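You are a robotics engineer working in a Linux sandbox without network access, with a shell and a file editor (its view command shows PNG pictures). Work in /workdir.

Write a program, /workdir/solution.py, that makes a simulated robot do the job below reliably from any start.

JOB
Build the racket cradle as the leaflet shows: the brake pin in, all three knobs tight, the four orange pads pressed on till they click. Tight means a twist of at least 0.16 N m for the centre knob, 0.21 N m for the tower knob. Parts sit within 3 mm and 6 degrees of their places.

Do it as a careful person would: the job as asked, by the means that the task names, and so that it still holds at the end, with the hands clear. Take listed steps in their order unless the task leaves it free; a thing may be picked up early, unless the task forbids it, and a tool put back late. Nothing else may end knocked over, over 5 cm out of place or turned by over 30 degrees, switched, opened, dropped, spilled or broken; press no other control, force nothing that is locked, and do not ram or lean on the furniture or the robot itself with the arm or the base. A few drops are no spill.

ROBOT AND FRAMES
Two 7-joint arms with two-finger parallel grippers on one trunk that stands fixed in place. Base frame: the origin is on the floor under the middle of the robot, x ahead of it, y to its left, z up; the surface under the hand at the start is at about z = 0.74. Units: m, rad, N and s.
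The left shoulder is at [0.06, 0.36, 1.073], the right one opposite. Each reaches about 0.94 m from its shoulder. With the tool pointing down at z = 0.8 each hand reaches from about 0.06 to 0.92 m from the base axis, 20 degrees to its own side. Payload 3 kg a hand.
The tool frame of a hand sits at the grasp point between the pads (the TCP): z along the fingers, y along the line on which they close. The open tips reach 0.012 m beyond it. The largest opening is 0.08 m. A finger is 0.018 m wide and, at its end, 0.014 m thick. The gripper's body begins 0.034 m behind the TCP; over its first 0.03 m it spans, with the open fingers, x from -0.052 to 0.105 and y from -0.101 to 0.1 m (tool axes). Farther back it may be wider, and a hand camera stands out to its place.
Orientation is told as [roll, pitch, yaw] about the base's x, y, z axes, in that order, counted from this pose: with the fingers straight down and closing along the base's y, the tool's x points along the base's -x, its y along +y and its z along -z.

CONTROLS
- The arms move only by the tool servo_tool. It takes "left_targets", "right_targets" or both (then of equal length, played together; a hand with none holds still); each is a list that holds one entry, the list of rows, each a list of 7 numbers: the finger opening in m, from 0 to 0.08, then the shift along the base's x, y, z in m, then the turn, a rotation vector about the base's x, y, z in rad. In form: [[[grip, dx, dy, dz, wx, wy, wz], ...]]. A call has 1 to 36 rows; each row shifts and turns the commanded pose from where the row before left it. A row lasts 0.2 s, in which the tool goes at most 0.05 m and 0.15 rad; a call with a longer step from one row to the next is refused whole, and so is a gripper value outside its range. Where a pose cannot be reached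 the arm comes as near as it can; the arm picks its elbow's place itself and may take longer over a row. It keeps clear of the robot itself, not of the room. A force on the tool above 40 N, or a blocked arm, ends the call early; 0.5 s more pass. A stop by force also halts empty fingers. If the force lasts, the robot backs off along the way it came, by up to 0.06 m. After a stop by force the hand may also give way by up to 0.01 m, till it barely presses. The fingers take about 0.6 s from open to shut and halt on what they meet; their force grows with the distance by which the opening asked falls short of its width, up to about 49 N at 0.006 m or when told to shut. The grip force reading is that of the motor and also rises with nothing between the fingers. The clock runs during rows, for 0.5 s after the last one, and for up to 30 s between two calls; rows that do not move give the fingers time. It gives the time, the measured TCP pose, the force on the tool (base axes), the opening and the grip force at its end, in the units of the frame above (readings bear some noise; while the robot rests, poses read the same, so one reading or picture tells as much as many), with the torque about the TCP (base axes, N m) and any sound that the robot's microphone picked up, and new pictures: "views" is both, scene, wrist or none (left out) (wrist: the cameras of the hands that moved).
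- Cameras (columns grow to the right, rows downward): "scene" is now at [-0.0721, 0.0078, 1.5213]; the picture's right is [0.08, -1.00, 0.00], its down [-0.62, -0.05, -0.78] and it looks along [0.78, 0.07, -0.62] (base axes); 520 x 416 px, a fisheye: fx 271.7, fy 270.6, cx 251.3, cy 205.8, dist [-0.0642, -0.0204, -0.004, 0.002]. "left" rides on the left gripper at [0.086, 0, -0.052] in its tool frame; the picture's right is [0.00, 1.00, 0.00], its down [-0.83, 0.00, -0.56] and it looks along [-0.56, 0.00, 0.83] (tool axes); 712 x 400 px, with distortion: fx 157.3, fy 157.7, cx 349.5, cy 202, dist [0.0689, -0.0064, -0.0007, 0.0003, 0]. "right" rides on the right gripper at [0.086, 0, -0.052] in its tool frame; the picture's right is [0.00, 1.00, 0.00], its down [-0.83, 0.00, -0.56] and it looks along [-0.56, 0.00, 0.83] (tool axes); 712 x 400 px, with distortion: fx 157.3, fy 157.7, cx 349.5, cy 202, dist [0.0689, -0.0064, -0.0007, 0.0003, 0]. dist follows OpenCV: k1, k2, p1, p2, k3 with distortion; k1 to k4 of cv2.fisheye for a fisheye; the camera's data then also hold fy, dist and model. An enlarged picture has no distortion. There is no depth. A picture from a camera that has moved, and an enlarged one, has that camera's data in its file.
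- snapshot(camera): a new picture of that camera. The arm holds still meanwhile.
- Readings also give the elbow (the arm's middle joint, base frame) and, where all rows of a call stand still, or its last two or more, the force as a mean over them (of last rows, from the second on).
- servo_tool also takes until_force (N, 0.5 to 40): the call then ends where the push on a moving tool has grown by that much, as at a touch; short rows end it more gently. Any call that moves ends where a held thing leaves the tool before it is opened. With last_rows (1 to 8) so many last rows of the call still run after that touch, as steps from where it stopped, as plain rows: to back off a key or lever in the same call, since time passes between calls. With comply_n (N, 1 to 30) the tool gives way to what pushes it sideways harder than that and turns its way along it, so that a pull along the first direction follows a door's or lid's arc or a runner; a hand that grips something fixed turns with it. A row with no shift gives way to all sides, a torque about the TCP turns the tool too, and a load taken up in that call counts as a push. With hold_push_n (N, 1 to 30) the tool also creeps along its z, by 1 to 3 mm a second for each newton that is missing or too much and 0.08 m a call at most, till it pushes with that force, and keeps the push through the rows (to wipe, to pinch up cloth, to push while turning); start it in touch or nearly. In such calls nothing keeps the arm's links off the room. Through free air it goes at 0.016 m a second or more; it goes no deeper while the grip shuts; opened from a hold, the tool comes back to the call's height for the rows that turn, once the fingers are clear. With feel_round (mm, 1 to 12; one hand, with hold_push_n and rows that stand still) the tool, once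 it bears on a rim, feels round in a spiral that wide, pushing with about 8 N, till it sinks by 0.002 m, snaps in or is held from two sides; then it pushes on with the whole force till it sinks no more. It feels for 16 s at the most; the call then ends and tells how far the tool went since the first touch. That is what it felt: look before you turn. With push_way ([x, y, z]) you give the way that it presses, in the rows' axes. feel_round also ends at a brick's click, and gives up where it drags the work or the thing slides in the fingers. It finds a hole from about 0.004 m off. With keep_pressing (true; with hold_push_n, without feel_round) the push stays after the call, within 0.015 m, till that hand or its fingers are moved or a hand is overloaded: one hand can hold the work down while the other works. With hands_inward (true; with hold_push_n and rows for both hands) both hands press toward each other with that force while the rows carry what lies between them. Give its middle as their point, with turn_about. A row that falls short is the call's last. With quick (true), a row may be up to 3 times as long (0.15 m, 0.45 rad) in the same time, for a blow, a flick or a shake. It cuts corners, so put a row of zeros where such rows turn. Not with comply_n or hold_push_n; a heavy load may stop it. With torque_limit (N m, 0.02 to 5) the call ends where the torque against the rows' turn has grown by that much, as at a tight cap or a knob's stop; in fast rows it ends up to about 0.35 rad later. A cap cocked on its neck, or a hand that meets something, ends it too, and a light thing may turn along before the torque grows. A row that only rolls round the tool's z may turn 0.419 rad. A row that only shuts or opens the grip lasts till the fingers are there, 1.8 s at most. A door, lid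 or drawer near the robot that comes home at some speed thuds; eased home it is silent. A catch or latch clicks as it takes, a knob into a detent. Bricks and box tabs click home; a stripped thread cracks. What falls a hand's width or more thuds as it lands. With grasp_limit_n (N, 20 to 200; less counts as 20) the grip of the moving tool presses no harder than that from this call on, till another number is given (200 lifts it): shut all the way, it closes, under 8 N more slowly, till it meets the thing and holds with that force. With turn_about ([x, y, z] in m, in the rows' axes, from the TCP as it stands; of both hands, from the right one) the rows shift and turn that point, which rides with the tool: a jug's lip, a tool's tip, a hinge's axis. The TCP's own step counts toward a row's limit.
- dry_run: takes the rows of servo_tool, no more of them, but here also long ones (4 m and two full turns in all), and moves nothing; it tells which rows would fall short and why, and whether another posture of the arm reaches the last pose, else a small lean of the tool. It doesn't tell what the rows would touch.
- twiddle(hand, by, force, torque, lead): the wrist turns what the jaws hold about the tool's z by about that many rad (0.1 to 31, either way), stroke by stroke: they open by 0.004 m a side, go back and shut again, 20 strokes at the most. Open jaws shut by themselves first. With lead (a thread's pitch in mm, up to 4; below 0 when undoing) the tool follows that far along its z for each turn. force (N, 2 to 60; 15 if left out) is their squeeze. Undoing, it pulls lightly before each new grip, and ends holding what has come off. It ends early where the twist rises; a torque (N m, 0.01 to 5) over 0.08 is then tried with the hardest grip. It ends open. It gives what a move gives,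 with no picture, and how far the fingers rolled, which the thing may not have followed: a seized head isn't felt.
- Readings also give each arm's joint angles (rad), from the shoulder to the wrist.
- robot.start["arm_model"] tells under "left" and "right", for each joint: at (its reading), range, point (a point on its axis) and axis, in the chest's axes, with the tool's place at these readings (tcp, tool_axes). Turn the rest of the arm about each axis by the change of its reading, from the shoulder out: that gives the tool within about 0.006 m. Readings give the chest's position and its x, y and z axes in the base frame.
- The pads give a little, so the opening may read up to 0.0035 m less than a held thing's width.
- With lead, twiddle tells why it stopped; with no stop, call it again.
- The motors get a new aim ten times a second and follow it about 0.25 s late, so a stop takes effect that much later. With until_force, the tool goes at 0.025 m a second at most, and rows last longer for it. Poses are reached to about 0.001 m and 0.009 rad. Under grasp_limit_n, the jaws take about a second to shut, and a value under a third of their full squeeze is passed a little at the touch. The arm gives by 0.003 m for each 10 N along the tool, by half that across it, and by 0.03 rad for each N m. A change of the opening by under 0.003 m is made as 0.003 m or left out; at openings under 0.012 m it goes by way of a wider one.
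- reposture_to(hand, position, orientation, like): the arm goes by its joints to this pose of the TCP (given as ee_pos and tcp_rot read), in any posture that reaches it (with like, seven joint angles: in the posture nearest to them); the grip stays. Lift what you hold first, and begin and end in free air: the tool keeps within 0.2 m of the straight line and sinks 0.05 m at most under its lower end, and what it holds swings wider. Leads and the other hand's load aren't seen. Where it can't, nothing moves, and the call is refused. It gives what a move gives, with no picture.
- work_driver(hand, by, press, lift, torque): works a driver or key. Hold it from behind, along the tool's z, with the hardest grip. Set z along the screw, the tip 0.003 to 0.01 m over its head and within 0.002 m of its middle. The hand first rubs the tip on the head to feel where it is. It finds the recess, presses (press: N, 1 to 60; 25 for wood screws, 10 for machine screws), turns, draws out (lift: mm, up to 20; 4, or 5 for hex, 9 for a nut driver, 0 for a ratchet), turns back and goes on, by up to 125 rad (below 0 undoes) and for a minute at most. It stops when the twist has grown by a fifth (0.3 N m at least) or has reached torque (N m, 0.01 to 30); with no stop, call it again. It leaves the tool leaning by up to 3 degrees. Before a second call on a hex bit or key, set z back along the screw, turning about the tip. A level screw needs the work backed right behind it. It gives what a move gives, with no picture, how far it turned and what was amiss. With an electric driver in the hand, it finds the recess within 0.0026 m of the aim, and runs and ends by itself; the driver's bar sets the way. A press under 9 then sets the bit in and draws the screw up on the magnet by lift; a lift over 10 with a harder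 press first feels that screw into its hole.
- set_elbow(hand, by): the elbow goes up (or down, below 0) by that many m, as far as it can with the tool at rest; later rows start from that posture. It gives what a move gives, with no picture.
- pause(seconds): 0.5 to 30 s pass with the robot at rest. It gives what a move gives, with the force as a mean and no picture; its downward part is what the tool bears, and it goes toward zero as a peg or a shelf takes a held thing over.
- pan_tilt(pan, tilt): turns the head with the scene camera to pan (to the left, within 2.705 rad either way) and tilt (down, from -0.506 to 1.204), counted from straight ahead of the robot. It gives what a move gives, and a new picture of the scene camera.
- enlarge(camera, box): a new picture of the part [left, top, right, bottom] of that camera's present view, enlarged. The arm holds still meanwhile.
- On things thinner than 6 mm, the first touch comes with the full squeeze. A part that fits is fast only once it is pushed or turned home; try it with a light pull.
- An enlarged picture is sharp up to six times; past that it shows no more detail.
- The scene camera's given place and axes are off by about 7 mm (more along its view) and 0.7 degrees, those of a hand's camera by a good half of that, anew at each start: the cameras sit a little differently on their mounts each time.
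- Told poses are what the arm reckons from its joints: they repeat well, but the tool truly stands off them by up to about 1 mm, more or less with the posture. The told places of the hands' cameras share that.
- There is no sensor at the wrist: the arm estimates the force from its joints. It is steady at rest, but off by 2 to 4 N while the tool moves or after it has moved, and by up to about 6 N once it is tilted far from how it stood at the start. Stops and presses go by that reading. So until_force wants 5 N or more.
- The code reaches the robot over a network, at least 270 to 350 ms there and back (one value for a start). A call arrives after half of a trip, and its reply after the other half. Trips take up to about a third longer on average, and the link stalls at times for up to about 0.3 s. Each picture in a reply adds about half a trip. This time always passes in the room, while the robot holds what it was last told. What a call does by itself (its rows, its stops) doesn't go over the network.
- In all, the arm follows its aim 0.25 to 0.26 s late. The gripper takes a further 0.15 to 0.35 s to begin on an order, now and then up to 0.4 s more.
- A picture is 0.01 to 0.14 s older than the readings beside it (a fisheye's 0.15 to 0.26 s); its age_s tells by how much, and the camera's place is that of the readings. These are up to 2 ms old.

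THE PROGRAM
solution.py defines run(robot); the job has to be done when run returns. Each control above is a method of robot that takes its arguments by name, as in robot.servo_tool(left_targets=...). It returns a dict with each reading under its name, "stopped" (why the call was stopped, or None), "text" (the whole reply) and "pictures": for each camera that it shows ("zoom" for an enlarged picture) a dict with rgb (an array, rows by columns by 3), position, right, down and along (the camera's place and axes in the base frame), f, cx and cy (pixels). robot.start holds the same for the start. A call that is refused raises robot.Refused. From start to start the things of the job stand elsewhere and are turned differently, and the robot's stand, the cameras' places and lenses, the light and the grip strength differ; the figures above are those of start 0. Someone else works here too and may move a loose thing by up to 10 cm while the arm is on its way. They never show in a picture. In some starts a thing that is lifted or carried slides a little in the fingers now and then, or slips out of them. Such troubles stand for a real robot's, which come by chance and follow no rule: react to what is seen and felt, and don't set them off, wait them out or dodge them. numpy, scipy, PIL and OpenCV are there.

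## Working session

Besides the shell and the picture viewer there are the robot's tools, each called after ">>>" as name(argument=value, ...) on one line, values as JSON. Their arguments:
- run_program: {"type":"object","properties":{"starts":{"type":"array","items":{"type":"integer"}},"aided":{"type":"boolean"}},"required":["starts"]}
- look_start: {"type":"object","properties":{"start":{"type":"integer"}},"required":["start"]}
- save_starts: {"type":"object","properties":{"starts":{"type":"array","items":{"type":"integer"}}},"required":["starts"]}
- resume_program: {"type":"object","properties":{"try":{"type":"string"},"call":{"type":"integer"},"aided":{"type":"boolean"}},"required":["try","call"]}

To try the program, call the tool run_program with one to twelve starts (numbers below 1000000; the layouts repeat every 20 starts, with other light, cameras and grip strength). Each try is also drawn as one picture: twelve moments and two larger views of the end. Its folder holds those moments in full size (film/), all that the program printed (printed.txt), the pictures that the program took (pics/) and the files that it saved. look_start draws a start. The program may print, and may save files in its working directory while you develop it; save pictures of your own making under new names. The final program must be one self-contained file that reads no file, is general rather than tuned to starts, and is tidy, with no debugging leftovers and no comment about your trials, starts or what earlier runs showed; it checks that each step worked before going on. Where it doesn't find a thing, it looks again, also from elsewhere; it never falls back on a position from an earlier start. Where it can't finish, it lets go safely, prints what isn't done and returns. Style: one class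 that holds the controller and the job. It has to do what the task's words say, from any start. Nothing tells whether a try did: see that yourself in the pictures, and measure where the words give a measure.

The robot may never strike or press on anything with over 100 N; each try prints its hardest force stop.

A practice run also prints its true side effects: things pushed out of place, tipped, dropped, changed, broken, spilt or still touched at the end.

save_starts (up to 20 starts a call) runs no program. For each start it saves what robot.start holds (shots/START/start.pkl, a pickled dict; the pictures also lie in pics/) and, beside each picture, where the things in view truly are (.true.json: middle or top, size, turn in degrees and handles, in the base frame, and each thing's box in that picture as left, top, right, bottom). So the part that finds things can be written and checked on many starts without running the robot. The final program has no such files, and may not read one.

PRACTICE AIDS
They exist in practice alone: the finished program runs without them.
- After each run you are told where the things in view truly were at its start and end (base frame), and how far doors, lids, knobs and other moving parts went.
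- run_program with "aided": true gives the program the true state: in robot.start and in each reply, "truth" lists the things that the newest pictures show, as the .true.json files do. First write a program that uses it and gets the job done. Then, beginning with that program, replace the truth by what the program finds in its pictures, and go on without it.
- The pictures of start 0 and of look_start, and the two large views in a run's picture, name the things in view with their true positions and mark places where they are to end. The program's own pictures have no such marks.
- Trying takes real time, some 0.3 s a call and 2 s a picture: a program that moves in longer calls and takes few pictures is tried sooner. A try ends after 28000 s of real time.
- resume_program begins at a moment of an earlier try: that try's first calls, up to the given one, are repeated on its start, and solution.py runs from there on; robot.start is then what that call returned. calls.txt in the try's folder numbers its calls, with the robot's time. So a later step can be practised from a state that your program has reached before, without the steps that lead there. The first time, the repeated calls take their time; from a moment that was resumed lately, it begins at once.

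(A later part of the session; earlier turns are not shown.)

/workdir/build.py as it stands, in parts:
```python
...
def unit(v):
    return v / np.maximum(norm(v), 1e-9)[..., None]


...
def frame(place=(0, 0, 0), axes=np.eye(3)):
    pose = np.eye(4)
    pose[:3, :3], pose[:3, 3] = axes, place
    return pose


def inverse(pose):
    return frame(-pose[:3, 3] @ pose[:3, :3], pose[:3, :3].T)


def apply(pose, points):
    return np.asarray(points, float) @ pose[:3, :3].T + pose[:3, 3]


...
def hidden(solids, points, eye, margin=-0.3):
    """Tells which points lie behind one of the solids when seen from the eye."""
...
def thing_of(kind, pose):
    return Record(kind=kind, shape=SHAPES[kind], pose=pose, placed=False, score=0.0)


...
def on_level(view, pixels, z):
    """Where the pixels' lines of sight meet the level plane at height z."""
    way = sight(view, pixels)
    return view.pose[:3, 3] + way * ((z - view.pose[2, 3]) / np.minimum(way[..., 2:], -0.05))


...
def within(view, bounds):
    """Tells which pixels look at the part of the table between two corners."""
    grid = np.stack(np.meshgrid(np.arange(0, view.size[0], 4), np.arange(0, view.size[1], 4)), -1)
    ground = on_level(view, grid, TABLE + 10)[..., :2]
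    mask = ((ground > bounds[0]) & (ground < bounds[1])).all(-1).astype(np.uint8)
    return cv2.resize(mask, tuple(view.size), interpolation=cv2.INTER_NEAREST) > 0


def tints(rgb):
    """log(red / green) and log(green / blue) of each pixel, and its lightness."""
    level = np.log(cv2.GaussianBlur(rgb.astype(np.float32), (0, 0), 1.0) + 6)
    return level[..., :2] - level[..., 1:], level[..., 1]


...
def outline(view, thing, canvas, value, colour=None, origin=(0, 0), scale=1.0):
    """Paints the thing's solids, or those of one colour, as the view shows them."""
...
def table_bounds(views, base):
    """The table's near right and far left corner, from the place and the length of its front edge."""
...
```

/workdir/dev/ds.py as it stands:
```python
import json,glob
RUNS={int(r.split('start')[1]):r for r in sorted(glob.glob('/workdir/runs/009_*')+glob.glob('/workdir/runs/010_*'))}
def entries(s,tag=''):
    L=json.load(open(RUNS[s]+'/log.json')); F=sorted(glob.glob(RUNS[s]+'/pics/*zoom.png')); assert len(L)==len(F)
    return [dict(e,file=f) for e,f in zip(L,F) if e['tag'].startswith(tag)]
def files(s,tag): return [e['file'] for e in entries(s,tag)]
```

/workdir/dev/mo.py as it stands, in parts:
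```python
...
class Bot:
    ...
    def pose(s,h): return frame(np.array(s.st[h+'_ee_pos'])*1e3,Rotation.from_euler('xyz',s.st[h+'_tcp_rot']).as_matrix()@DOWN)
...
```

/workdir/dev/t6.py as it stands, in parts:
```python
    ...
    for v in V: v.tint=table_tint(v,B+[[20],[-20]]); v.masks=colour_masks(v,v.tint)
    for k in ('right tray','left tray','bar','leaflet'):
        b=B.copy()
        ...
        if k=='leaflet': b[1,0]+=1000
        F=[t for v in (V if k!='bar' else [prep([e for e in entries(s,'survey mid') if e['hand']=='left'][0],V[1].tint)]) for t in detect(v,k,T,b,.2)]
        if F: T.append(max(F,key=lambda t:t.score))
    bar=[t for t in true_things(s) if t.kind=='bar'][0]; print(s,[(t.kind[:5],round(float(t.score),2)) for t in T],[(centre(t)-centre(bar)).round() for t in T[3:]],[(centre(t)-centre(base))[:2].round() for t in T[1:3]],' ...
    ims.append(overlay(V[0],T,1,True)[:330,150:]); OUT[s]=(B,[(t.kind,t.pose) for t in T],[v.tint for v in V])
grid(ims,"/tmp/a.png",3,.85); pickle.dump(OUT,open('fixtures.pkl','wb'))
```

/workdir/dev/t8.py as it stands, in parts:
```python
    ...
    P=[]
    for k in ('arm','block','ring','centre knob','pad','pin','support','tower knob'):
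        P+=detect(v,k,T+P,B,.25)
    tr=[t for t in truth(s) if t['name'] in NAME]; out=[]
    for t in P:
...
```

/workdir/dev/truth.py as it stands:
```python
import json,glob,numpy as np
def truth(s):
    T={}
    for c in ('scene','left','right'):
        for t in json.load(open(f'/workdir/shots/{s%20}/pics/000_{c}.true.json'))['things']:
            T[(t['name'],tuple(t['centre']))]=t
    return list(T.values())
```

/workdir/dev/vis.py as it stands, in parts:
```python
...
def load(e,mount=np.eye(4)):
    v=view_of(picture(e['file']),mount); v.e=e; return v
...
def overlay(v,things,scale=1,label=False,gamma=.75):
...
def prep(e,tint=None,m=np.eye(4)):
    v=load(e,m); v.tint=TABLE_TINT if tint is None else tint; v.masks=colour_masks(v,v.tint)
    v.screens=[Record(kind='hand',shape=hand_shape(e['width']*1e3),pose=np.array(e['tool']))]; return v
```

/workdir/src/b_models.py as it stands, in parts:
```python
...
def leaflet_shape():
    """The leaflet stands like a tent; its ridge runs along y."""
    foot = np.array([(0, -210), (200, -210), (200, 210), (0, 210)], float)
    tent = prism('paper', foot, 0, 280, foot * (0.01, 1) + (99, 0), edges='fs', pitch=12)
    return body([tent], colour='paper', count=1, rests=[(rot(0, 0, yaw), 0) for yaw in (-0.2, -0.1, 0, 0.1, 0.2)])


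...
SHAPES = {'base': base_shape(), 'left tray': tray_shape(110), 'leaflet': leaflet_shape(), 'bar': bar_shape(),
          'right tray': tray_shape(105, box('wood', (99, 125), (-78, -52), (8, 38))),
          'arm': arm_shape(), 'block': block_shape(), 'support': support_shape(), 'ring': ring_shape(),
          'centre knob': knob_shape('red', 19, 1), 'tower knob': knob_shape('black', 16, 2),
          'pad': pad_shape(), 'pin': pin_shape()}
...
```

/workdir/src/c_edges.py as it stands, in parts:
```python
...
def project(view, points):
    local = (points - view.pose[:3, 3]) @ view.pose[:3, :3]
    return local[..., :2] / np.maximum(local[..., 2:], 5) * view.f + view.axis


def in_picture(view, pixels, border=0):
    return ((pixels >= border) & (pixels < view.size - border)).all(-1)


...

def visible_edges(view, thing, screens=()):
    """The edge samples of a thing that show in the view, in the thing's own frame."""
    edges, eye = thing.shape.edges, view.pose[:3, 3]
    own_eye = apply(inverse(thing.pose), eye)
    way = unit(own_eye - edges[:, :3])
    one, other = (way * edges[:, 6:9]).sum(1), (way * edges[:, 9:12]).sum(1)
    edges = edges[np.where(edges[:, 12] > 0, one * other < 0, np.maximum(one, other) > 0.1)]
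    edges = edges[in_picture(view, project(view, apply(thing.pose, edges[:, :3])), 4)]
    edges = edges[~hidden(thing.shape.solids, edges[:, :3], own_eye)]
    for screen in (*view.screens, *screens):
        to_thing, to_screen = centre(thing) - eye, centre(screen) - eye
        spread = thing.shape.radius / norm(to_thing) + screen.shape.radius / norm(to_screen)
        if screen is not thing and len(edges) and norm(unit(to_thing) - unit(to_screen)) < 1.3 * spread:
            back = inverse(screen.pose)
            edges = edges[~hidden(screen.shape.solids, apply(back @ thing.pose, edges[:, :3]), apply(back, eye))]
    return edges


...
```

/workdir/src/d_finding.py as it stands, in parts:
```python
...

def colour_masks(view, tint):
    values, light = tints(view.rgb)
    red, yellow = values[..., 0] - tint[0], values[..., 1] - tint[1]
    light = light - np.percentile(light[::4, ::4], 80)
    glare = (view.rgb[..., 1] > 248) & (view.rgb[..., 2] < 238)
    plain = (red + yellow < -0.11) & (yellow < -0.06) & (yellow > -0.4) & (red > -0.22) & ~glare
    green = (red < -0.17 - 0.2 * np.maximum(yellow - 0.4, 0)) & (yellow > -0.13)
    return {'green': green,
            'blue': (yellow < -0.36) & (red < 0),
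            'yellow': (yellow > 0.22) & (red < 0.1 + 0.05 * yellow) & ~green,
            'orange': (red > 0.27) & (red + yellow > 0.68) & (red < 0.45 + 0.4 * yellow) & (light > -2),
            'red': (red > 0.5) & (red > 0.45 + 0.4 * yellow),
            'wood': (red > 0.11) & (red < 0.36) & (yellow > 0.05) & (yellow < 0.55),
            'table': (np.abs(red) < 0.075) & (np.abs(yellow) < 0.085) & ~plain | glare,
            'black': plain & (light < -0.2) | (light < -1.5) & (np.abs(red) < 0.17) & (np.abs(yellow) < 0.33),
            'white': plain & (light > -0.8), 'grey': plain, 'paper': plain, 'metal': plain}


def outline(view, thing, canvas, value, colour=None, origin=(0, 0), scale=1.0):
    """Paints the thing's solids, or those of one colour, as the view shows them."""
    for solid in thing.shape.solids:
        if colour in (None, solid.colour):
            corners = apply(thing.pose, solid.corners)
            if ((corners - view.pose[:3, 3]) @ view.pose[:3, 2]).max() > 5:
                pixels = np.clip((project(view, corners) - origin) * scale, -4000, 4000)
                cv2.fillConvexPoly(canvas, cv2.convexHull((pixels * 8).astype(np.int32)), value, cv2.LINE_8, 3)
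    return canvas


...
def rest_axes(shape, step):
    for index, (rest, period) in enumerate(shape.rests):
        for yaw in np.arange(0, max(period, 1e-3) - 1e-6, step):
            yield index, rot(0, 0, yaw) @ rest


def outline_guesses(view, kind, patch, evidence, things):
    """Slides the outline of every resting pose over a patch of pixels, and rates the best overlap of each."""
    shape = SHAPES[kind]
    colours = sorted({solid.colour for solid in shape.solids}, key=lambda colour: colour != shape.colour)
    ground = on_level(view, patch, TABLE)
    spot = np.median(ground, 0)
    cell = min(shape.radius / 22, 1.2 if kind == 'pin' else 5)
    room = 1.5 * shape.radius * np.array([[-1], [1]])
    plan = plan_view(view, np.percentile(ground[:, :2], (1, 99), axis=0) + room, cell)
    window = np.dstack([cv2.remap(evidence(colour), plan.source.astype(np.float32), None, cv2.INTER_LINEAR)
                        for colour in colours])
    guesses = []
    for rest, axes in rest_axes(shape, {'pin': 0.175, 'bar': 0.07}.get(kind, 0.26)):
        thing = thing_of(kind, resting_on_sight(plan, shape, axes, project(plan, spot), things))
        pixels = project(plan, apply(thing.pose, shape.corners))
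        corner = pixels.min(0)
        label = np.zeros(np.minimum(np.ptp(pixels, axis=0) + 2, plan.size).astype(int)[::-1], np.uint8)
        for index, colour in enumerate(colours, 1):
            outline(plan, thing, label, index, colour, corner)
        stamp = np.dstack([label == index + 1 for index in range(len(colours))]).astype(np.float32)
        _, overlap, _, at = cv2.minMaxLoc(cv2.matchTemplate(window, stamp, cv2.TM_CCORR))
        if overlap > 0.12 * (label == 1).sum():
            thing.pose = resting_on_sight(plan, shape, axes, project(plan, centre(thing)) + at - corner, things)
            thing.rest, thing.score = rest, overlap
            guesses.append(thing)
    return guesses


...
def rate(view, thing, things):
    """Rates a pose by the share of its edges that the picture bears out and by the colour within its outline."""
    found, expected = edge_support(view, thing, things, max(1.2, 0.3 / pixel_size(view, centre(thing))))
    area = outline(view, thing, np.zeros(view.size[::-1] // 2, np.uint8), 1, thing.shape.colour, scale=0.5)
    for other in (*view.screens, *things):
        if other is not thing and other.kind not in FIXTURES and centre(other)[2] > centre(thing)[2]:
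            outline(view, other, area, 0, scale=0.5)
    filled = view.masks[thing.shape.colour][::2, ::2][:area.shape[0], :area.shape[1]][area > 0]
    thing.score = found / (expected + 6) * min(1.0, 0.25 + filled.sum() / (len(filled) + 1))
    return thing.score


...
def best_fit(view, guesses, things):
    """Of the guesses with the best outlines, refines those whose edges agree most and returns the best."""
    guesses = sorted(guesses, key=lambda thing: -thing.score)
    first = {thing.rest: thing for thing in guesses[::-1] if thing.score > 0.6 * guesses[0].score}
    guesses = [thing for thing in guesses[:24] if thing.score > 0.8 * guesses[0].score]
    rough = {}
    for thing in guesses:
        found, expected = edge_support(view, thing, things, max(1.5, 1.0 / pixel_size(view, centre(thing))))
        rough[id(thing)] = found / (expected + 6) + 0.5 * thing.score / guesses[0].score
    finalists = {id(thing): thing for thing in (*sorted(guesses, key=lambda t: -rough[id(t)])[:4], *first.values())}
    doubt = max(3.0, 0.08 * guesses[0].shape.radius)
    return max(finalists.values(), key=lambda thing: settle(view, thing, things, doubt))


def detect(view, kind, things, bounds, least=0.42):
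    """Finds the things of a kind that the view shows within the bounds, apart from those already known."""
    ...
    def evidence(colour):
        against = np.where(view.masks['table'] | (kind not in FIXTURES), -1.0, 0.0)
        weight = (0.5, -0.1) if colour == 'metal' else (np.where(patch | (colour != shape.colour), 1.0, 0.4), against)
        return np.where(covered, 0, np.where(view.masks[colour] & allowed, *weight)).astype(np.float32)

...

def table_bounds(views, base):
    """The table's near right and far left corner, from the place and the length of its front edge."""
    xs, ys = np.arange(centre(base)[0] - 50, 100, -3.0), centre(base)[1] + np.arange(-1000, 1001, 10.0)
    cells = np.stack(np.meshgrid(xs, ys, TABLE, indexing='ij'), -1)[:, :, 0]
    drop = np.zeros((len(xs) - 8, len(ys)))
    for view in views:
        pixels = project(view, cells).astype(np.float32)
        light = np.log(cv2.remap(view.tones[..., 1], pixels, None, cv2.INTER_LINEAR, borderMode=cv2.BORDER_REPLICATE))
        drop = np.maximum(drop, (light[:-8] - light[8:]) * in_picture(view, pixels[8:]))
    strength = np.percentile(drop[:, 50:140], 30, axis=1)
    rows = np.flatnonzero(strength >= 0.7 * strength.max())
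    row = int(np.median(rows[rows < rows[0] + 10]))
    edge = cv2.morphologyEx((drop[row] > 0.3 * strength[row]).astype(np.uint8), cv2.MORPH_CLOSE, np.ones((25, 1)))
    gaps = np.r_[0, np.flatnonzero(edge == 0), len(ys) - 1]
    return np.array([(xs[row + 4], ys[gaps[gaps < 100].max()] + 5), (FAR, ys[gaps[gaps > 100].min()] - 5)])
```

View /tmp/a.png

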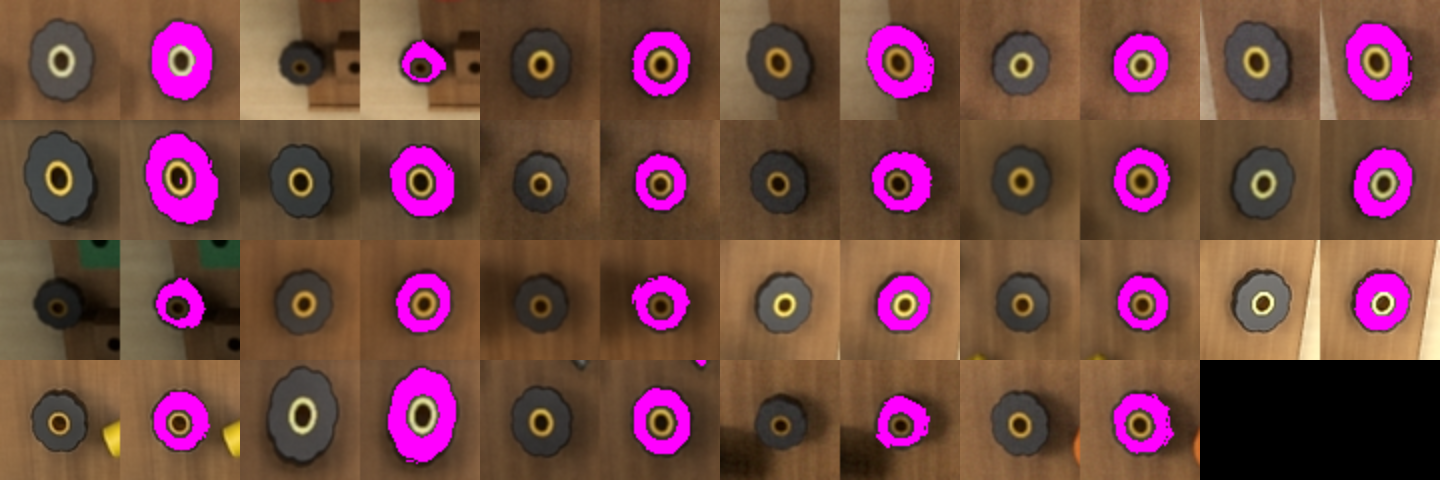

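```bash
cd /workdir/dev; cat > t7.py <<'E'
from vis import *
import pickle
FX=pickle.load(open('fixtures.pkl','rb')); M=pickle.load(open('mounts.pkl','rb'))
for s in (1,3,7,9,11,15,17):
  for h in (0,1):
    e=entries(s,'survey wide')[h]; v=prep(e,FX[s][2][h])
    val,light=tints(v.rgb); val=val-v.tint; light=light-np.percentile(light[::4,::4],80); o=[]
    t=[thing_of(*t) for t in FX[s][1] if t[0]=='leaflet'][0]
    a=outline(v,t,np.zeros(v.size[::-1],np.uint8),1); outline(v,v.screens[0],a,2)
    wall=(a==0)&within(v,np.array([[FX[s][0][0,0]+900,-400],[9000,3000]]))
    for m in (a==1,wall): o.append('r%s y%s l%s'%tuple(np.percentile(x[m],(25,50,75)).round(2) for x in (val[...,0],val[...,1],light)))
    print(s,*o)
E
python3 t7.py | sed 's/  */ /g'
```

```text
1 r[-0.08 -0.07 -0.06] y[-0.16 -0.16 -0.11] l[-0.05 0.14 0.23] r[-0.12 -0.11 -0.1 ] y[-0.03 -0.03 -0.02] l[-0.46 -0.43 -0.09]
1 r[-0.09 -0.07 -0.06] y[-0.17 -0.16 -0.11] l[-0.06 0.17 0.26] r[-0.13 -0.12 -0.11] y[-0.05 -0.04 -0.03] l[-0.43 -0.4 -0.39]
3 r[-0.09 -0.07 -0.06] y[-0.16 -0.15 -0.09] l[-0.11 0.07 0.17] r[-0.13 -0.12 -0.11] y[-0.04 -0.03 -0.02] l[-0.53 -0.49 -0.16]
3 r[-0.09 -0.07 -0.07] y[-0.17 -0.16 -0.13] l[-0.09 0.14 0.24] r[-0.13 -0.13 -0.12] y[-0.05 -0.04 -0.04] l[-0.43 -0.4 -0.39]
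7 r[-0.09 -0.08 -0.07] y[-0.16 -0.16 -0.11] l[-0.14 0.13 0.28] r[-0.14 -0.13 -0.12] y[-0.04 -0.03 -0.02] l[-0.38 -0.36 -0.07]
7 r[-0.09 -0.08 -0.07] y[-0.16 -0.16 -0.13] l[0.04 0.24 0.32] r[-0.14 -0.14 -0.13] y[-0.04 -0.03 -0.02] l[-0.38 -0.36 -0.34]
9 r[-0.09 -0.07 -0.07] y[-0.18 -0.17 -0.14] l[-0.02 0.17 0.26] r[-0.13 -0.13 -0.12] y[-0.04 -0.03 -0.02] l[-0.52 -0.47 -0.17]
9 r[-0.09 -0.07 -0.07] y[-0.19 -0.18 -0.16] l[0.03 0.23 0.3 ] r[-0.13 -0.13 -0.12] y[-0.06 -0.05 -0.04] l[-0.43 -0.41 -0.31]
11 r[-0.08 -0.07 -0.04] y[-0.16 -0.15 -0.1 ] l[-0.29 0.02 0.18] r[-0.13 -0.12 -0.07] y[-0.05 -0.04 -0.03] l[-0.51 -0.46 -0.4 ]
11 r[-0.09 -0.07 -0.07] y[-0.17 -0.17 -0.16] l[0.02 0.16 0.23] r[-0.13 -0.13 -0.13] y[-0.05 -0.04 -0.04] l[-0.44 -0.43 -0.42]
15 r[-0.09 -0.07 -0.07] y[-0.17 -0.17 -0.13] l[-0.23 0.09 0.23] r[-0.13 -0.12 -0.11] y[-0.05 -0.04 -0.03] l[-0.51 -0.46 -0.15]
15 r[-0.09 -0.08 -0.07] y[-0.18 -0.17 -0.16] l[0.01 0.17 0.23] r[-0.13 -0.13 -0.12] y[-0.04 -0.04 -0.03] l[-0.48 -0.46 -0.44]
17 r[-0.08 -0.07 -0.06] y[-0.16 -0.16 -0.15] l[-0.19 0.01 0.07] r[-0.12 -0.11 -0.06] y[-0.11 -0.04 -0.02] l[-0.73 -0.63 -0.43]
17 r[-0.12 -0.12 -0.12] y[-0.28 -0.27 -0.21] l[-0.07 0.04 0.05] r[-0.14 -0.14 -0.13] y[-0.08 -0.07 -0.06] l[-0.47 -0.46 -0.35]
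```

```bash
cd /workdir; python3 - <<'E'
p='/workdir/src/d_finding.py'; s=open(p).read()
a=s.index('def colour_masks'); b=s.index('def outline(view')
s=s[:a]+'''def without_holes(mask):
    outlines, family = cv2.findContours(mask.astype(np.uint8), cv2.RETR_CCOMP, cv2.CHAIN_APPROX_SIMPLE)
    holes = [hole for hole, parent in zip(outlines, family[0, :, 3] if outlines else [])
             if parent >= 0 and cv2.contourArea(hole) < 0.4 * cv2.contourArea(outlines[parent])]
    return cv2.drawContours(mask.astype(np.uint8), holes, -1, 1, -1) > 0


def colour_masks(view, tint):
    values, light = tints(view.rgb)
    red, yellow = values[..., 0] - tint[0], values[..., 1] - tint[1]
    light = light - np.percentile(light[::4, ::4], 80)
    glare = (view.rgb[..., 1] > 248) & (view.rgb[..., 2] < 238)
    plain = (red + yellow < -0.11) & (yellow < -0.06) & (yellow > -0.4) & (red > -0.22) & ~glare
    green = (red < -0.17 - 0.2 * np.maximum(yellow - 0.4, 0)) & (yellow > -0.13)
    black = plain & (light < -0.2) | (light < -1.5) & (np.abs(red) < 0.17) & (np.abs(yellow) < 0.33)
    return {'green': green,
            'blue': (yellow < -0.36) & (red < 0),
            'yellow': (yellow > 0.22) & (red < 0.1 + 0.05 * yellow) & ~green,
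            'orange': (red > 0.27) & (red + yellow > 0.68) & (red < 0.45 + 0.4 * yellow) & (light > -2),
            'red': without_holes((red > 0.5) & (red > 0.45 + 0.4 * yellow)),
            'wood': (red > 0.11) & (red < 0.36) & (yellow > 0.05) & (yellow < 0.55),
            'room': (red > -0.17) & (red < 0.075) & (np.abs(yellow) < 0.085) | glare,
            'paper': without_holes(plain & (yellow < -0.1) & (light > -0.3)),
            'black': without_holes(black), 'white': without_holes(plain & (light > -0.8)),
            'grey': plain, 'metal': plain, 'dark': light < -1.2}


'''+s[b:]
s=s.replace("np.where(view.masks['table'] | (kind not in FIXTURES), -1.0, 0.0)","-1.0 * view.masks['room'] if kind in FIXTURES else np.where(view.masks['dark'], -0.3, -1.0)")
open(p,'w').write(s)
E
cd dev; sed -i 's/if k==.leaflet.: b\[1,0\]+=1000/if k=="leaflet": b[1]+=2000/' t6.py; python3 t6.py | sed 's/array//g; s/[() ]\+/ /g' | cut -c25-120;python3 t8.py right 'survey tray'; python3 t8.py left 'survey tray'
```

```text
t', 0.75 , 'left ', 0.71 , 'bar', 0.77 , 'leafl', 0.53 ] [ [ 1., -1., 0.] , [204., 29., 89.] ] [
ht', 0.77 , 'left ', 0.58 , 'bar', 0.75 , 'leafl', 0.37 ] [ [-2., 1., 3.] , [237., 114., 89.] ] 
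t', 0.77 , 'left ', 0.69 , 'bar', 0.79 , 'leafl', 0.51 ] [ [ 5., 2., -5.] , [222., 67., 89.] ] [
t', 0.66 , 'left ', 0.71 , 'bar', 0.8 , 'leafl', 0.71 ] [ [ 6., 8., -3.] , [144., 6., 89.] ] [ [
ht', 0.68 , 'left ', 0.67 , 'bar', 0.71 , 'leafl', 0.72 ] [ [5., 0., 1.] , [223., 43., 89.] ] [ 
ht', 0.7 , 'left ', 0.61 , 'bar', 0.84 ] [ [ 0., -9., -5.] ] [ [ 34., -267.] , [ 67., 383.] ] 1.
ht', 0.62 , 'left ', 0.62 , 'bar', 0.73 , 'leafl', 0.63 ] [ [-1., -3., 0.] , [234., 28., 89.] ] 
ht', 0.7 , 'left ', 0.56 , 'bar', 0.78 , 'leafl', 0.55 ] [ [2., 1., 0.] , [223., -83., 90.] ] [ 
t', 0.61 , 'left ', 0.59 , 'bar', 0.73 , 'leafl', 0.47 ] [ [ 4., -0., -2.] , [249., -40., 90.] ]
t', 0.66 , 'left ', 0.68 , 'bar', 0.77 , 'leafl', 0.62 ] [ [ 9., -4., -5.] , [192., 18., 90.] ] 
t', 0.75 , 'left ', 0.6 , 'bar', 0.81 , 'leafl', 0.58 ] [ [ 6., -5., -5.] , [209., -40., 89.] ] 
t', 0.59 , 'left ', 0.65 , 'bar', 0.67 , 'leafl', 0.45 ] [ [ 3., -1., -9.] , [206., -24., 90.] ]
t', 0.7 , 'left ', 0.69 , 'bar', 0.83 , 'leafl', 0.6 ] [ [-6., -0., -0.] , [255., 77., 89.] ] [ 
t', 0.71 , 'left ', 0.71 , 'bar', 0.82 , 'leafl', 0.55 ] [ [4., 2., 0.] , [213., -75., 89.] ] [ 
t', 0.67 , 'left ', 0.66 , 'bar', 0.77 , 'leafl', 0.79 ] [ [-1., -2., -0.] , [201., -89., 89.] ]
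1 blo78 blo75 rin79 cen70 pad77 !pad76 pad74 pad59 pin51 tow79 tow56 MISS [] 1.5s
2 blo88 blo76 rin84 !rin30 cen80 pad76 !pad74 pad70 pad68 pin69 !sup51 !sup49 !sup41 tow82 tow74 !tow49 MISS [] 2.6s
3 blo78 blo77 rin82 !rin47 cen81 !pad78 pad77 pad72 pad70 pin46 !pin45 tow84 tow78 MISS [] 1.9s
5 blo85 blo84 rin80 !rin36 cen84 !cen25 pad80 pad76 pad74 !pad70 pin57 tow85 tow82 MISS [] 1.8s
6 blo84 blo75 rin90 !rin33 cen80 pad83 pad79 pad79 !pad75 pin58 !sup62 tow83 tow77 !tow47 MISS [] 1.9s
7 blo76 blo74 rin75 !rin43 cen80 !pad74 pad73 pad72 pin48 !pin28 !sup29 tow76 MISS ['tower knob'] 1.6s
8 blo79 blo75 rin80 !rin35 cen80 pad79 pad78 pad77 !pad76 pin41 tow81 tow74 MISS [] 1.6s
9 blo79 blo70 rin79 !rin65 cen78 pad85 pad76 pad74 !pad71 pin72 !pin31 tow80 tow77 MISS [] 1.9s
11 blo83 blo80 rin90 !rin38 cen80 pad82 !pad78 pad74 pad66 pin55 tow76 tow75 MISS [] 2.0s
13 blo84 blo81 !rin27 cen82 pad79 pad79 pad78 !pad73 pin52 !sup51 !sup39 !sup39 tow87 tow82 !tow39 MISS ['ring'] 2.1s
15 blo81 blo78 rin79 !rin26 cen81 pad79 !pad74 pad73 pad54 pin59 !sup49 !sup29 tow81 !tow50 MISS ['tower knob'] 2.0s
17 blo85 blo82 rin78 !rin28 cen81 pad83 !pad83 pad78 pad70 pin47 !sup25 tow81 MISS ['tower knob'] 1.4s
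1 arm84 arm69 !rin81 !rin43 sup83 sup78 MISS [] 1.1s
2 arm70 arm65 !rin38 !rin30 sup79 sup72 MISS [] 1.6s
3 arm72 arm65 !rin36 sup72 sup54 MISS [] 1.1s
5 arm76 arm65 !rin29 sup85 !tow39 MISS ['support'] 1.1s
6 arm75 arm69 !rin39 sup82 sup72 MISS [] 1.4s
7 arm80 arm74 !rin34 !rin25 sup80 sup78 MISS [] 1.3s
8 arm85 arm77 !rin43 !rin28 sup85 sup80 MISS [] 1.4s
9 arm84 arm72 sup86 sup71 MISS [] 1.3s
11 arm69 arm25 !rin44 sup78 sup77 MISS [] 1.1s
13 arm80 arm69 sup84 sup83 !sup33 !tow38 !tow33 !tow29 MISS [] 1.9s
15 arm75 arm69 !rin45 sup73 sup72 MISS [] 1.1s
17 arm67 !arm40 !rin46 !rin25 sup81 sup73 MISS ['arm'] 1.2s
```

```bash
cd /workdir
ls src; python3 -c "
import cv2; im=cv2.imread('/tmp/a.png'); print(im.shape)
T=[im[398*(i//3):398*(i//3+1),512*(i%3):512*(i%3+1)] for i in (0,3,8,9,11,2)]
import numpy as np; cv2.imwrite('/tmp/b.png',np.vstack([np.hstack(T[:3]),np.hstack(T[3:])]))"
```

```text
a_geometry.py
b_models.py
c_edges.py
d_finding.py
(1592, 1536, 3)
```

View /tmp/b.png

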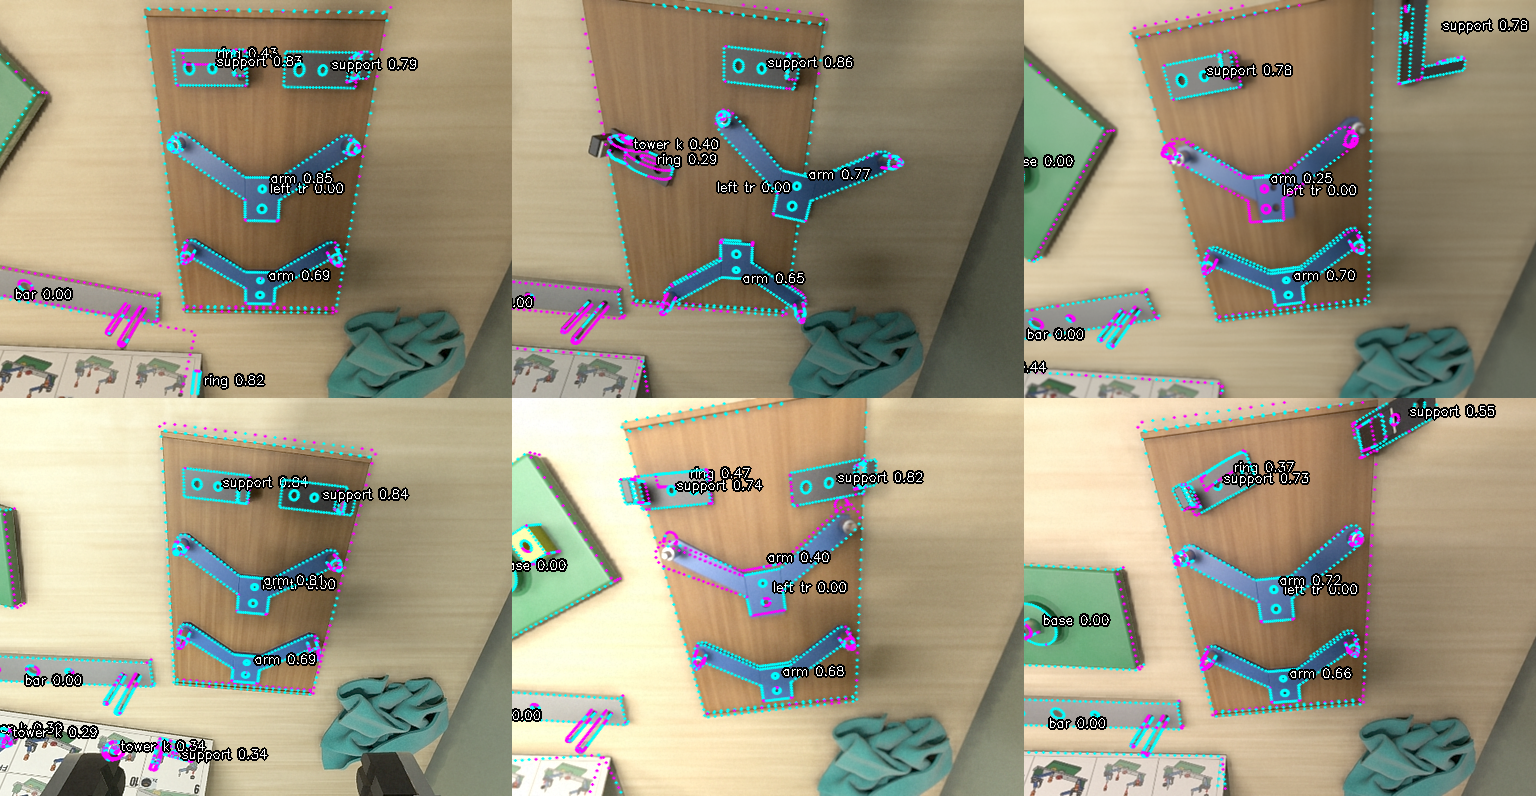

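```bash
cd /workdir; python3 - <<'E'
p='/workdir/src/d_finding.py'; s=open(p).read()
s=s.replace("rest_axes(shape, {'pin': 0.175, 'bar': 0.07}.get(kind, 0.26))","rest_axes(shape, 0.175 if kind == 'pin' else np.clip(9 / shape.radius, 0.06, 0.26))")
s=s.replace("np.where(view.masks['dark'], -0.3, -1.0)","np.where(view.masks['vague'], -0.25, -1.0)").replace("'dark': light < -1.2}","'vague': plain | (light < -1.2)}")
s=s.replace("doubt = max(3.0, 0.08 * guesses[0].shape.radius)","doubt = 3.0 if guesses[0].kind == 'leaflet' else np.clip(0.08 * guesses[0].shape.radius, 3, 10)")
s=s.replace('''    thing.score = found / (expected + 6) * min''','''    if thing.kind not in FIXTURES:
        expected = max(expected, 0.6 * len(facing_edges(thing.shape, apply(inverse(thing.pose), view.pose[:3, 3]))))
    thing.score = found / (expected + 6) * min''')
open(p,'w').write(s)
p='/workdir/src/c_edges.py'; s=open(p).read()
a=s.index('def visible_edges'); b=s.index("    for screen in (*view.screens")
s=s[:a]+'''def facing_edges(shape, eye):
    """The edge samples of a shape that show from a point in its own frame."""
    edges = shape.edges
    way = unit(eye - edges[:, :3])
    one, other = (way * edges[:, 6:9]).sum(1), (way * edges[:, 9:12]).sum(1)
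    edges = edges[np.where(edges[:, 12] > 0, one * other < 0, np.maximum(one, other) > 0.1)]
    return edges[~hidden(shape.solids, edges[:, :3], eye)]


def visible_edges(view, thing, screens=()):
    """The edge samples of a thing that show in the view, in the thing's own frame."""
    eye = view.pose[:3, 3]
    edges = facing_edges(thing.shape, apply(inverse(thing.pose), eye))
    edges = edges[in_picture(view, project(view, apply(thing.pose, edges[:, :3])), 4)]
'''+s[b:]
open(p,'w').write(s)
E
cd dev; python3 - <<'E'
s=open('t8.py').read()
s=s.replace("""    for k in ('arm','block','ring','centre knob','pad','pin','support','tower knob'):
        P+=detect(v,k,T+P,B,.25)
""","""    for least in (.62,.35):
      for k in ('arm','block','centre knob','pad','tower knob','support','ring','pin'):
        if sum(t.kind==k for t in P)<SHAPES[k].count and (least>.5 or (k in('arm','support'))==(hand=='left')): P+=detect(v,k,T+P,B,least)
""")
open('t8.py','w').write(s)
E
python3 t6.py | sed 's/array//g; s/[() ]\+/ /g' | cut -c50-120;python3 t8.py left 'survey tray'; python3 t8.py right 'survey tray'
```

```text
, 'bar', 0.8 , 'leafl', 0.44 ] [ [ 0., -0., 2.] , [194., 18., 90.] ] [ 
 , 'bar', 0.75 , 'leafl', 0.34 ] [ [-2., 1., 3.] , [188., 9., 89.] ] [ 
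 'bar', 0.79 , 'leafl', 0.5 ] [ [ 5., 2., -5.] , [223., 75., 90.] ] [ [
, 'bar', 0.8 , 'leafl', 0.59 ] [ [ 6., 8., -3.] , [222., 19., 90.] ] [ 
 , 'bar', 0.74 , 'leafl', 0.72 ] [ [4., 0., 3.] , [222., 43., 89.] ] [ 
, 'bar', 0.84 ] [ [ 0., -9., -5.] ] [ [ 34., -267.] , [ 68., 373.] ] 2.
 , 'bar', 0.73 , 'leafl', 0.63 ] [ [-1., -3., 1.] , [234., 28., 89.] ] 
 , 'bar', 0.77 , 'leafl', 0.55 ] [ [2., 1., 0.] , [222., -83., 90.] ] [
'bar', 0.73 , 'leafl', 0.47 ] [ [ 4., -0., -2.] , [250., -42., 89.] ] [
, 'bar', 0.77 , 'leafl', 0.68 ] [ [ 9., -4., -5.] , [148., 11., 89.] ] 
 'bar', 0.81 , 'leafl', 0.57 ] [ [ 6., -5., -5.] , [208., -45., 90.] ] 
 'bar', 0.61 , 'leafl', 0.41 ] [ [ 2., 1., -7.] , [204., -91., 89.] ] [
 'bar', 0.83 , 'leafl', 0.61 ] [ [-6., -0., -0.] , [259., 79., 89.] ] [
, 'bar', 0.82 , 'leafl', 0.47 ] [ [4., 2., 0.] , [205., -25., 90.] ] [ 
, 'bar', 0.78 , 'leafl', 0.59 ] [ [-1., -2., -1.] , [212., -84., 89.] ]
1 arm84 arm68 sup84 sup78 MISS [] 2.0s
2 arm83 arm64 sup79 sup76 MISS [] 2.6s
3 arm88 arm65 sup74 sup50 MISS [] 2.6s
5 arm76 arm66 sup85 sup75 MISS [] 2.2s
6 arm71 arm68 sup79 MISS [] 3.2s
7 arm81 arm74 sup80 sup78 MISS [] 2.3s
8 arm86 arm78 sup85 sup80 MISS [] 2.8s
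9 arm86 arm72 sup87 sup68 MISS [] 2.6s
11 arm78 arm70 sup77 sup77 MISS [] 2.1s
13 arm80 arm69 sup87 sup83 MISS [] 4.8s
15 arm75 arm70 sup72 sup71 MISS [] 2.3s
17 arm78 arm73 sup81 sup75 MISS [] 2.2s
1 blo78 blo73 cen70 !pad77 pad76 pad73 tow78 rin80 pad59 tow55 pin52 MISS [] 2.2s
2 blo88 blo79 cen80 pad77 !pad74 pad70 pad68 tow82 !tow75 tow74 rin84 pin71 MISS [] 3.0s
3 blo78 blo77 cen81 !pad79 pad77 pad72 pad70 tow84 tow78 rin81 pin46 !pin39 MISS [] 2.3s
5 blo84 blo83 cen84 pad80 pad76 pad73 !pad70 tow86 tow81 rin80 pin53 MISS [] 2.0s
6 blo84 blo74 cen80 pad83 pad79 pad78 !pad75 tow83 tow77 rin90 pin58 MISS [] 2.6s
7 blo76 blo74 cen79 pad76 pad74 !pad73 tow76 rin75 tow53 pin46 MISS [] 2.7s
8 blo79 blo75 cen80 pad79 pad79 !pad76 pad76 tow81 tow75 rin80 pin40 MISS [] 2.4s
9 blo79 blo70 cen78 pad85 pad80 pad73 !pad71 tow80 tow77 rin79 !rin65 pin71 MISS [] 2.0s
11 blo80 blo77 cen80 pad82 !pad78 pad66 tow79 tow74 rin90 pad48 pin55 MISS [] 3.1s
13 blo84 blo80 cen82 pad79 pad78 pad78 !pad73 tow86 tow82 !tow74 pin53 MISS ['ring'] 5.5s
15 blo82 blo77 cen81 pad79 pad73 !pad73 tow81 tow80 rin79 pad54 pin60 MISS [] 2.8s
17 blo85 blo83 cen81 pad83 !pad83 pad78 pad70 tow81 tow76 rin78 pin46 MISS [] 1.8s
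```

```bash
cd /workdir/dev; python3 - <<'E'
s=open('t6.py').read()
s=s.replace("(V if k!='bar' else [prep([e for e in entries(s,'survey mid') if e['hand']=='left'][0],V[1].tint)])","(V if k in TRAYS else [mid])").replace("    for k in ('right","    mid=prep([e for e in entries(s,'survey mid') if e['hand']=='left'][0],V[1].tint)\n    for k in ('right")
s=s.replace("overlay(V[0],T,1,True)[:330,150:]","overlay(mid,T,1,True)[190:,100:650]")
open('t6.py','w').write(s)
E
python3 t6.py | sed 's/array//g; s/[() ]\+/ /g' | cut -c50-120
```

```text
, 'bar', 0.8 ] [ [ 0., -0., 2.] ] [ [ 51., -405.] , [ 38., 269.] ] 1.9s
 , 'bar', 0.75 ] [ [-2., 1., 3.] ] [ [ 63., -286.] , [ 50., 389.] ] 2.4
 'bar', 0.79 ] [ [ 5., 2., -5.] ] [ [ 52., -429.] , [ 42., 283.] ] 2.5s
, 'bar', 0.8 ] [ [ 6., 8., -3.] ] [ [ 72., -328.] , [ 80., 335.] ] 2.2s
 , 'bar', 0.74 ] [ [4., 0., 3.] ] [ [ 47., -383.] , [ 34., 280.] ] 2.2s
, 'bar', 0.84 ] [ [ 0., -9., -5.] ] [ [ 34., -267.] , [ 68., 373.] ] 3.
 , 'bar', 0.73 ] [ [-1., -3., 1.] ] [ [ 68., -378.] , [ 71., 328.] ] 2.
 , 'bar', 0.77 , 'leafl', 0.27 ] [ [2., 1., 0.] , [128., -45., 90.] ] [
'bar', 0.73 ] [ [ 4., -0., -2.] ] [ [ 34., -387.] , [ 40., 313.] ] 2.2s
, 'bar', 0.77 , 'leafl', 0.2 ] [ [ 9., -4., -5.] , [160., 6., 90.] ] [ 
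 'bar', 0.81 ] [ [ 6., -5., -5.] ] [ [ 56., -349.] , [ 82., 310.] ] 2.2
 'bar', 0.61 ] [ [ 2., 1., -7.] ] [ [ 46., -414.] , [ 67., 266.] ] 2.8s
 'bar', 0.83 ] [ [-6., -0., -0.] ] [ [ 78., -276.] , [ 59., 414.] ] 2.8
, 'bar', 0.82 , 'leafl', 0.26 ] [ [4., 2., 0.] , [134., -20., 89.] ] [ 
, 'bar', 0.78 ] [ [-1., -2., -1.] ] [ [ 79., -228.] , [ 97., 412.] ] 2.
```

```bash
cd /workdir; python3 - <<'E'
p='/workdir/src/d_finding.py'; s=open(p).read()
s=s.replace("            'paper': without_holes(plain & (yellow < -0.1) & (light > -0.3)),\n","")
s=s.replace("'grey': plain, 'metal': plain,","'grey': plain, 'metal': plain, 'paper': plain & (light > -0.8),")
s=s.replace("doubt = 3.0 if guesses[0].kind == 'leaflet' else np.clip","doubt = np.clip")
s=s.replace('''def table_bounds''','''def find_leaflet(view, things, bounds):
    """Finds the leaflet by its foot: the straight near edge of the largest patch of paper."""
    mask = (view.masks['paper'] & within(view, bounds)).astype(np.uint8)
    for thing in (*view.screens, *things):
        mask &= 1 - cv2.dilate(outline(view, thing, np.zeros_like(mask), 1), np.ones((5, 5)))
    mask = cv2.morphologyEx(cv2.morphologyEx(mask, cv2.MORPH_OPEN, np.ones((3, 3))), cv2.MORPH_CLOSE, np.ones((9, 9)))
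    found = []
    for patch in cv2.findContours(mask, cv2.RETR_EXTERNAL, cv2.CHAIN_APPROX_NONE)[0]:
        ground = on_level(view, patch[:, 0], TABLE)
        turns = [ground @ rot(0, 0, yaw) for yaw in np.arange(-40, 41) / 80]
        feet = [points[points[:, 0] < points[:, 0].min() + 12] for points in turns]
        best = int(np.argmax([np.exp((foot[:, 0].min() - foot[:, 0]) / 12).sum() for foot in feet]))
        axes, foot = rot(0, 0, (best - 40) / 80), feet[best]
        found.append(thing_of('leaflet', frame(axes @ (foot.min(0) + foot.max(0)) / 2, axes)))
        found[-1].score = 1 - abs(np.ptp(foot[:, 1]) / np.ptp(SHAPES['leaflet'].corners[:, 1]) - 1)
    return sorted([thing for thing in found if thing.score > 0.5], key=lambda thing: -thing.score)


def table_bounds''')
open(p,'w').write(s)
p='/workdir/src/b_models.py'; s=open(p).read()
s=s.replace("rests=[(rot(0, 0, yaw), 0) for yaw in (-0.2, -0.1, 0, 0.1, 0.2)])","rests=[])")
open(p,'w').write(s)
s=open('/workdir/dev/t6.py').read()
s=s.replace("for t in detect(v,k,T,b,.2)]","for t in (find_leaflet(v,T,B) if k=='leaflet' else detect(v,k,T,b,.2))]")
open('/workdir/dev/t6.py','w').write(s)
E
cd dev; python3 t6.py | sed 's/array//g; s/[() ]\+/ /g' | cut -c50-120
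```

```text
, 'bar', 0.8 , 'leafl', 0.96 ] [ [ 0., -0., 2.] , [203., 29., 90.] ] [ 
 , 'bar', 0.75 , 'leafl', 0.96 ] [ [-2., 1., 3.] , [219., 102., 90.] ] 
 'bar', 0.79 , 'leafl', 0.99 ] [ [ 5., 2., -5.] , [223., 46., 90.] ] [ 
, 'bar', 0.8 , 'leafl', 0.98 ] [ [ 6., 8., -3.] , [224., 24., 90.] ] [ 
 , 'bar', 0.74 , 'leafl', 0.96 ] [ [4., 0., 3.] , [214., 42., 90.] ] [ 
, 'bar', 0.84 , 'leafl', 0.99 ] [ [ 0., -9., -5.] , [220., 28., 90.] ] 
 , 'bar', 0.73 , 'leafl', 0.96 ] [ [-1., -3., 1.] , [232., 27., 90.] ] 
 , 'bar', 0.77 , 'leafl', 0.69 ] [ [2., 1., 0.] , [ 195., -144., 90.] ]
'bar', 0.73 , 'leafl', 0.97 ] [ [ 4., -0., -2.] , [230., -26., 90.] ] [
, 'bar', 0.77 , 'leafl', 0.98 ] [ [ 9., -4., -5.] , [195., 24., 90.] ] 
 'bar', 0.81 , 'leafl', 0.98 ] [ [ 6., -5., -5.] , [211., -34., 90.] ] 
 'bar', 0.61 , 'leafl', 1.0 ] [ [ 2., 1., -7.] , [206., -67., 90.] ] [ 
 'bar', 0.83 , 'leafl', 0.97 ] [ [-6., -0., -0.] , [243., 81., 90.] ] [
, 'bar', 0.82 , 'leafl', 0.97 ] [ [4., 2., 0.] , [206., -60., 90.] ] [ 
, 'bar', 0.78 , 'leafl', 0.97 ] [ [-1., -2., -1.] , [204., -92., 90.] ]
```

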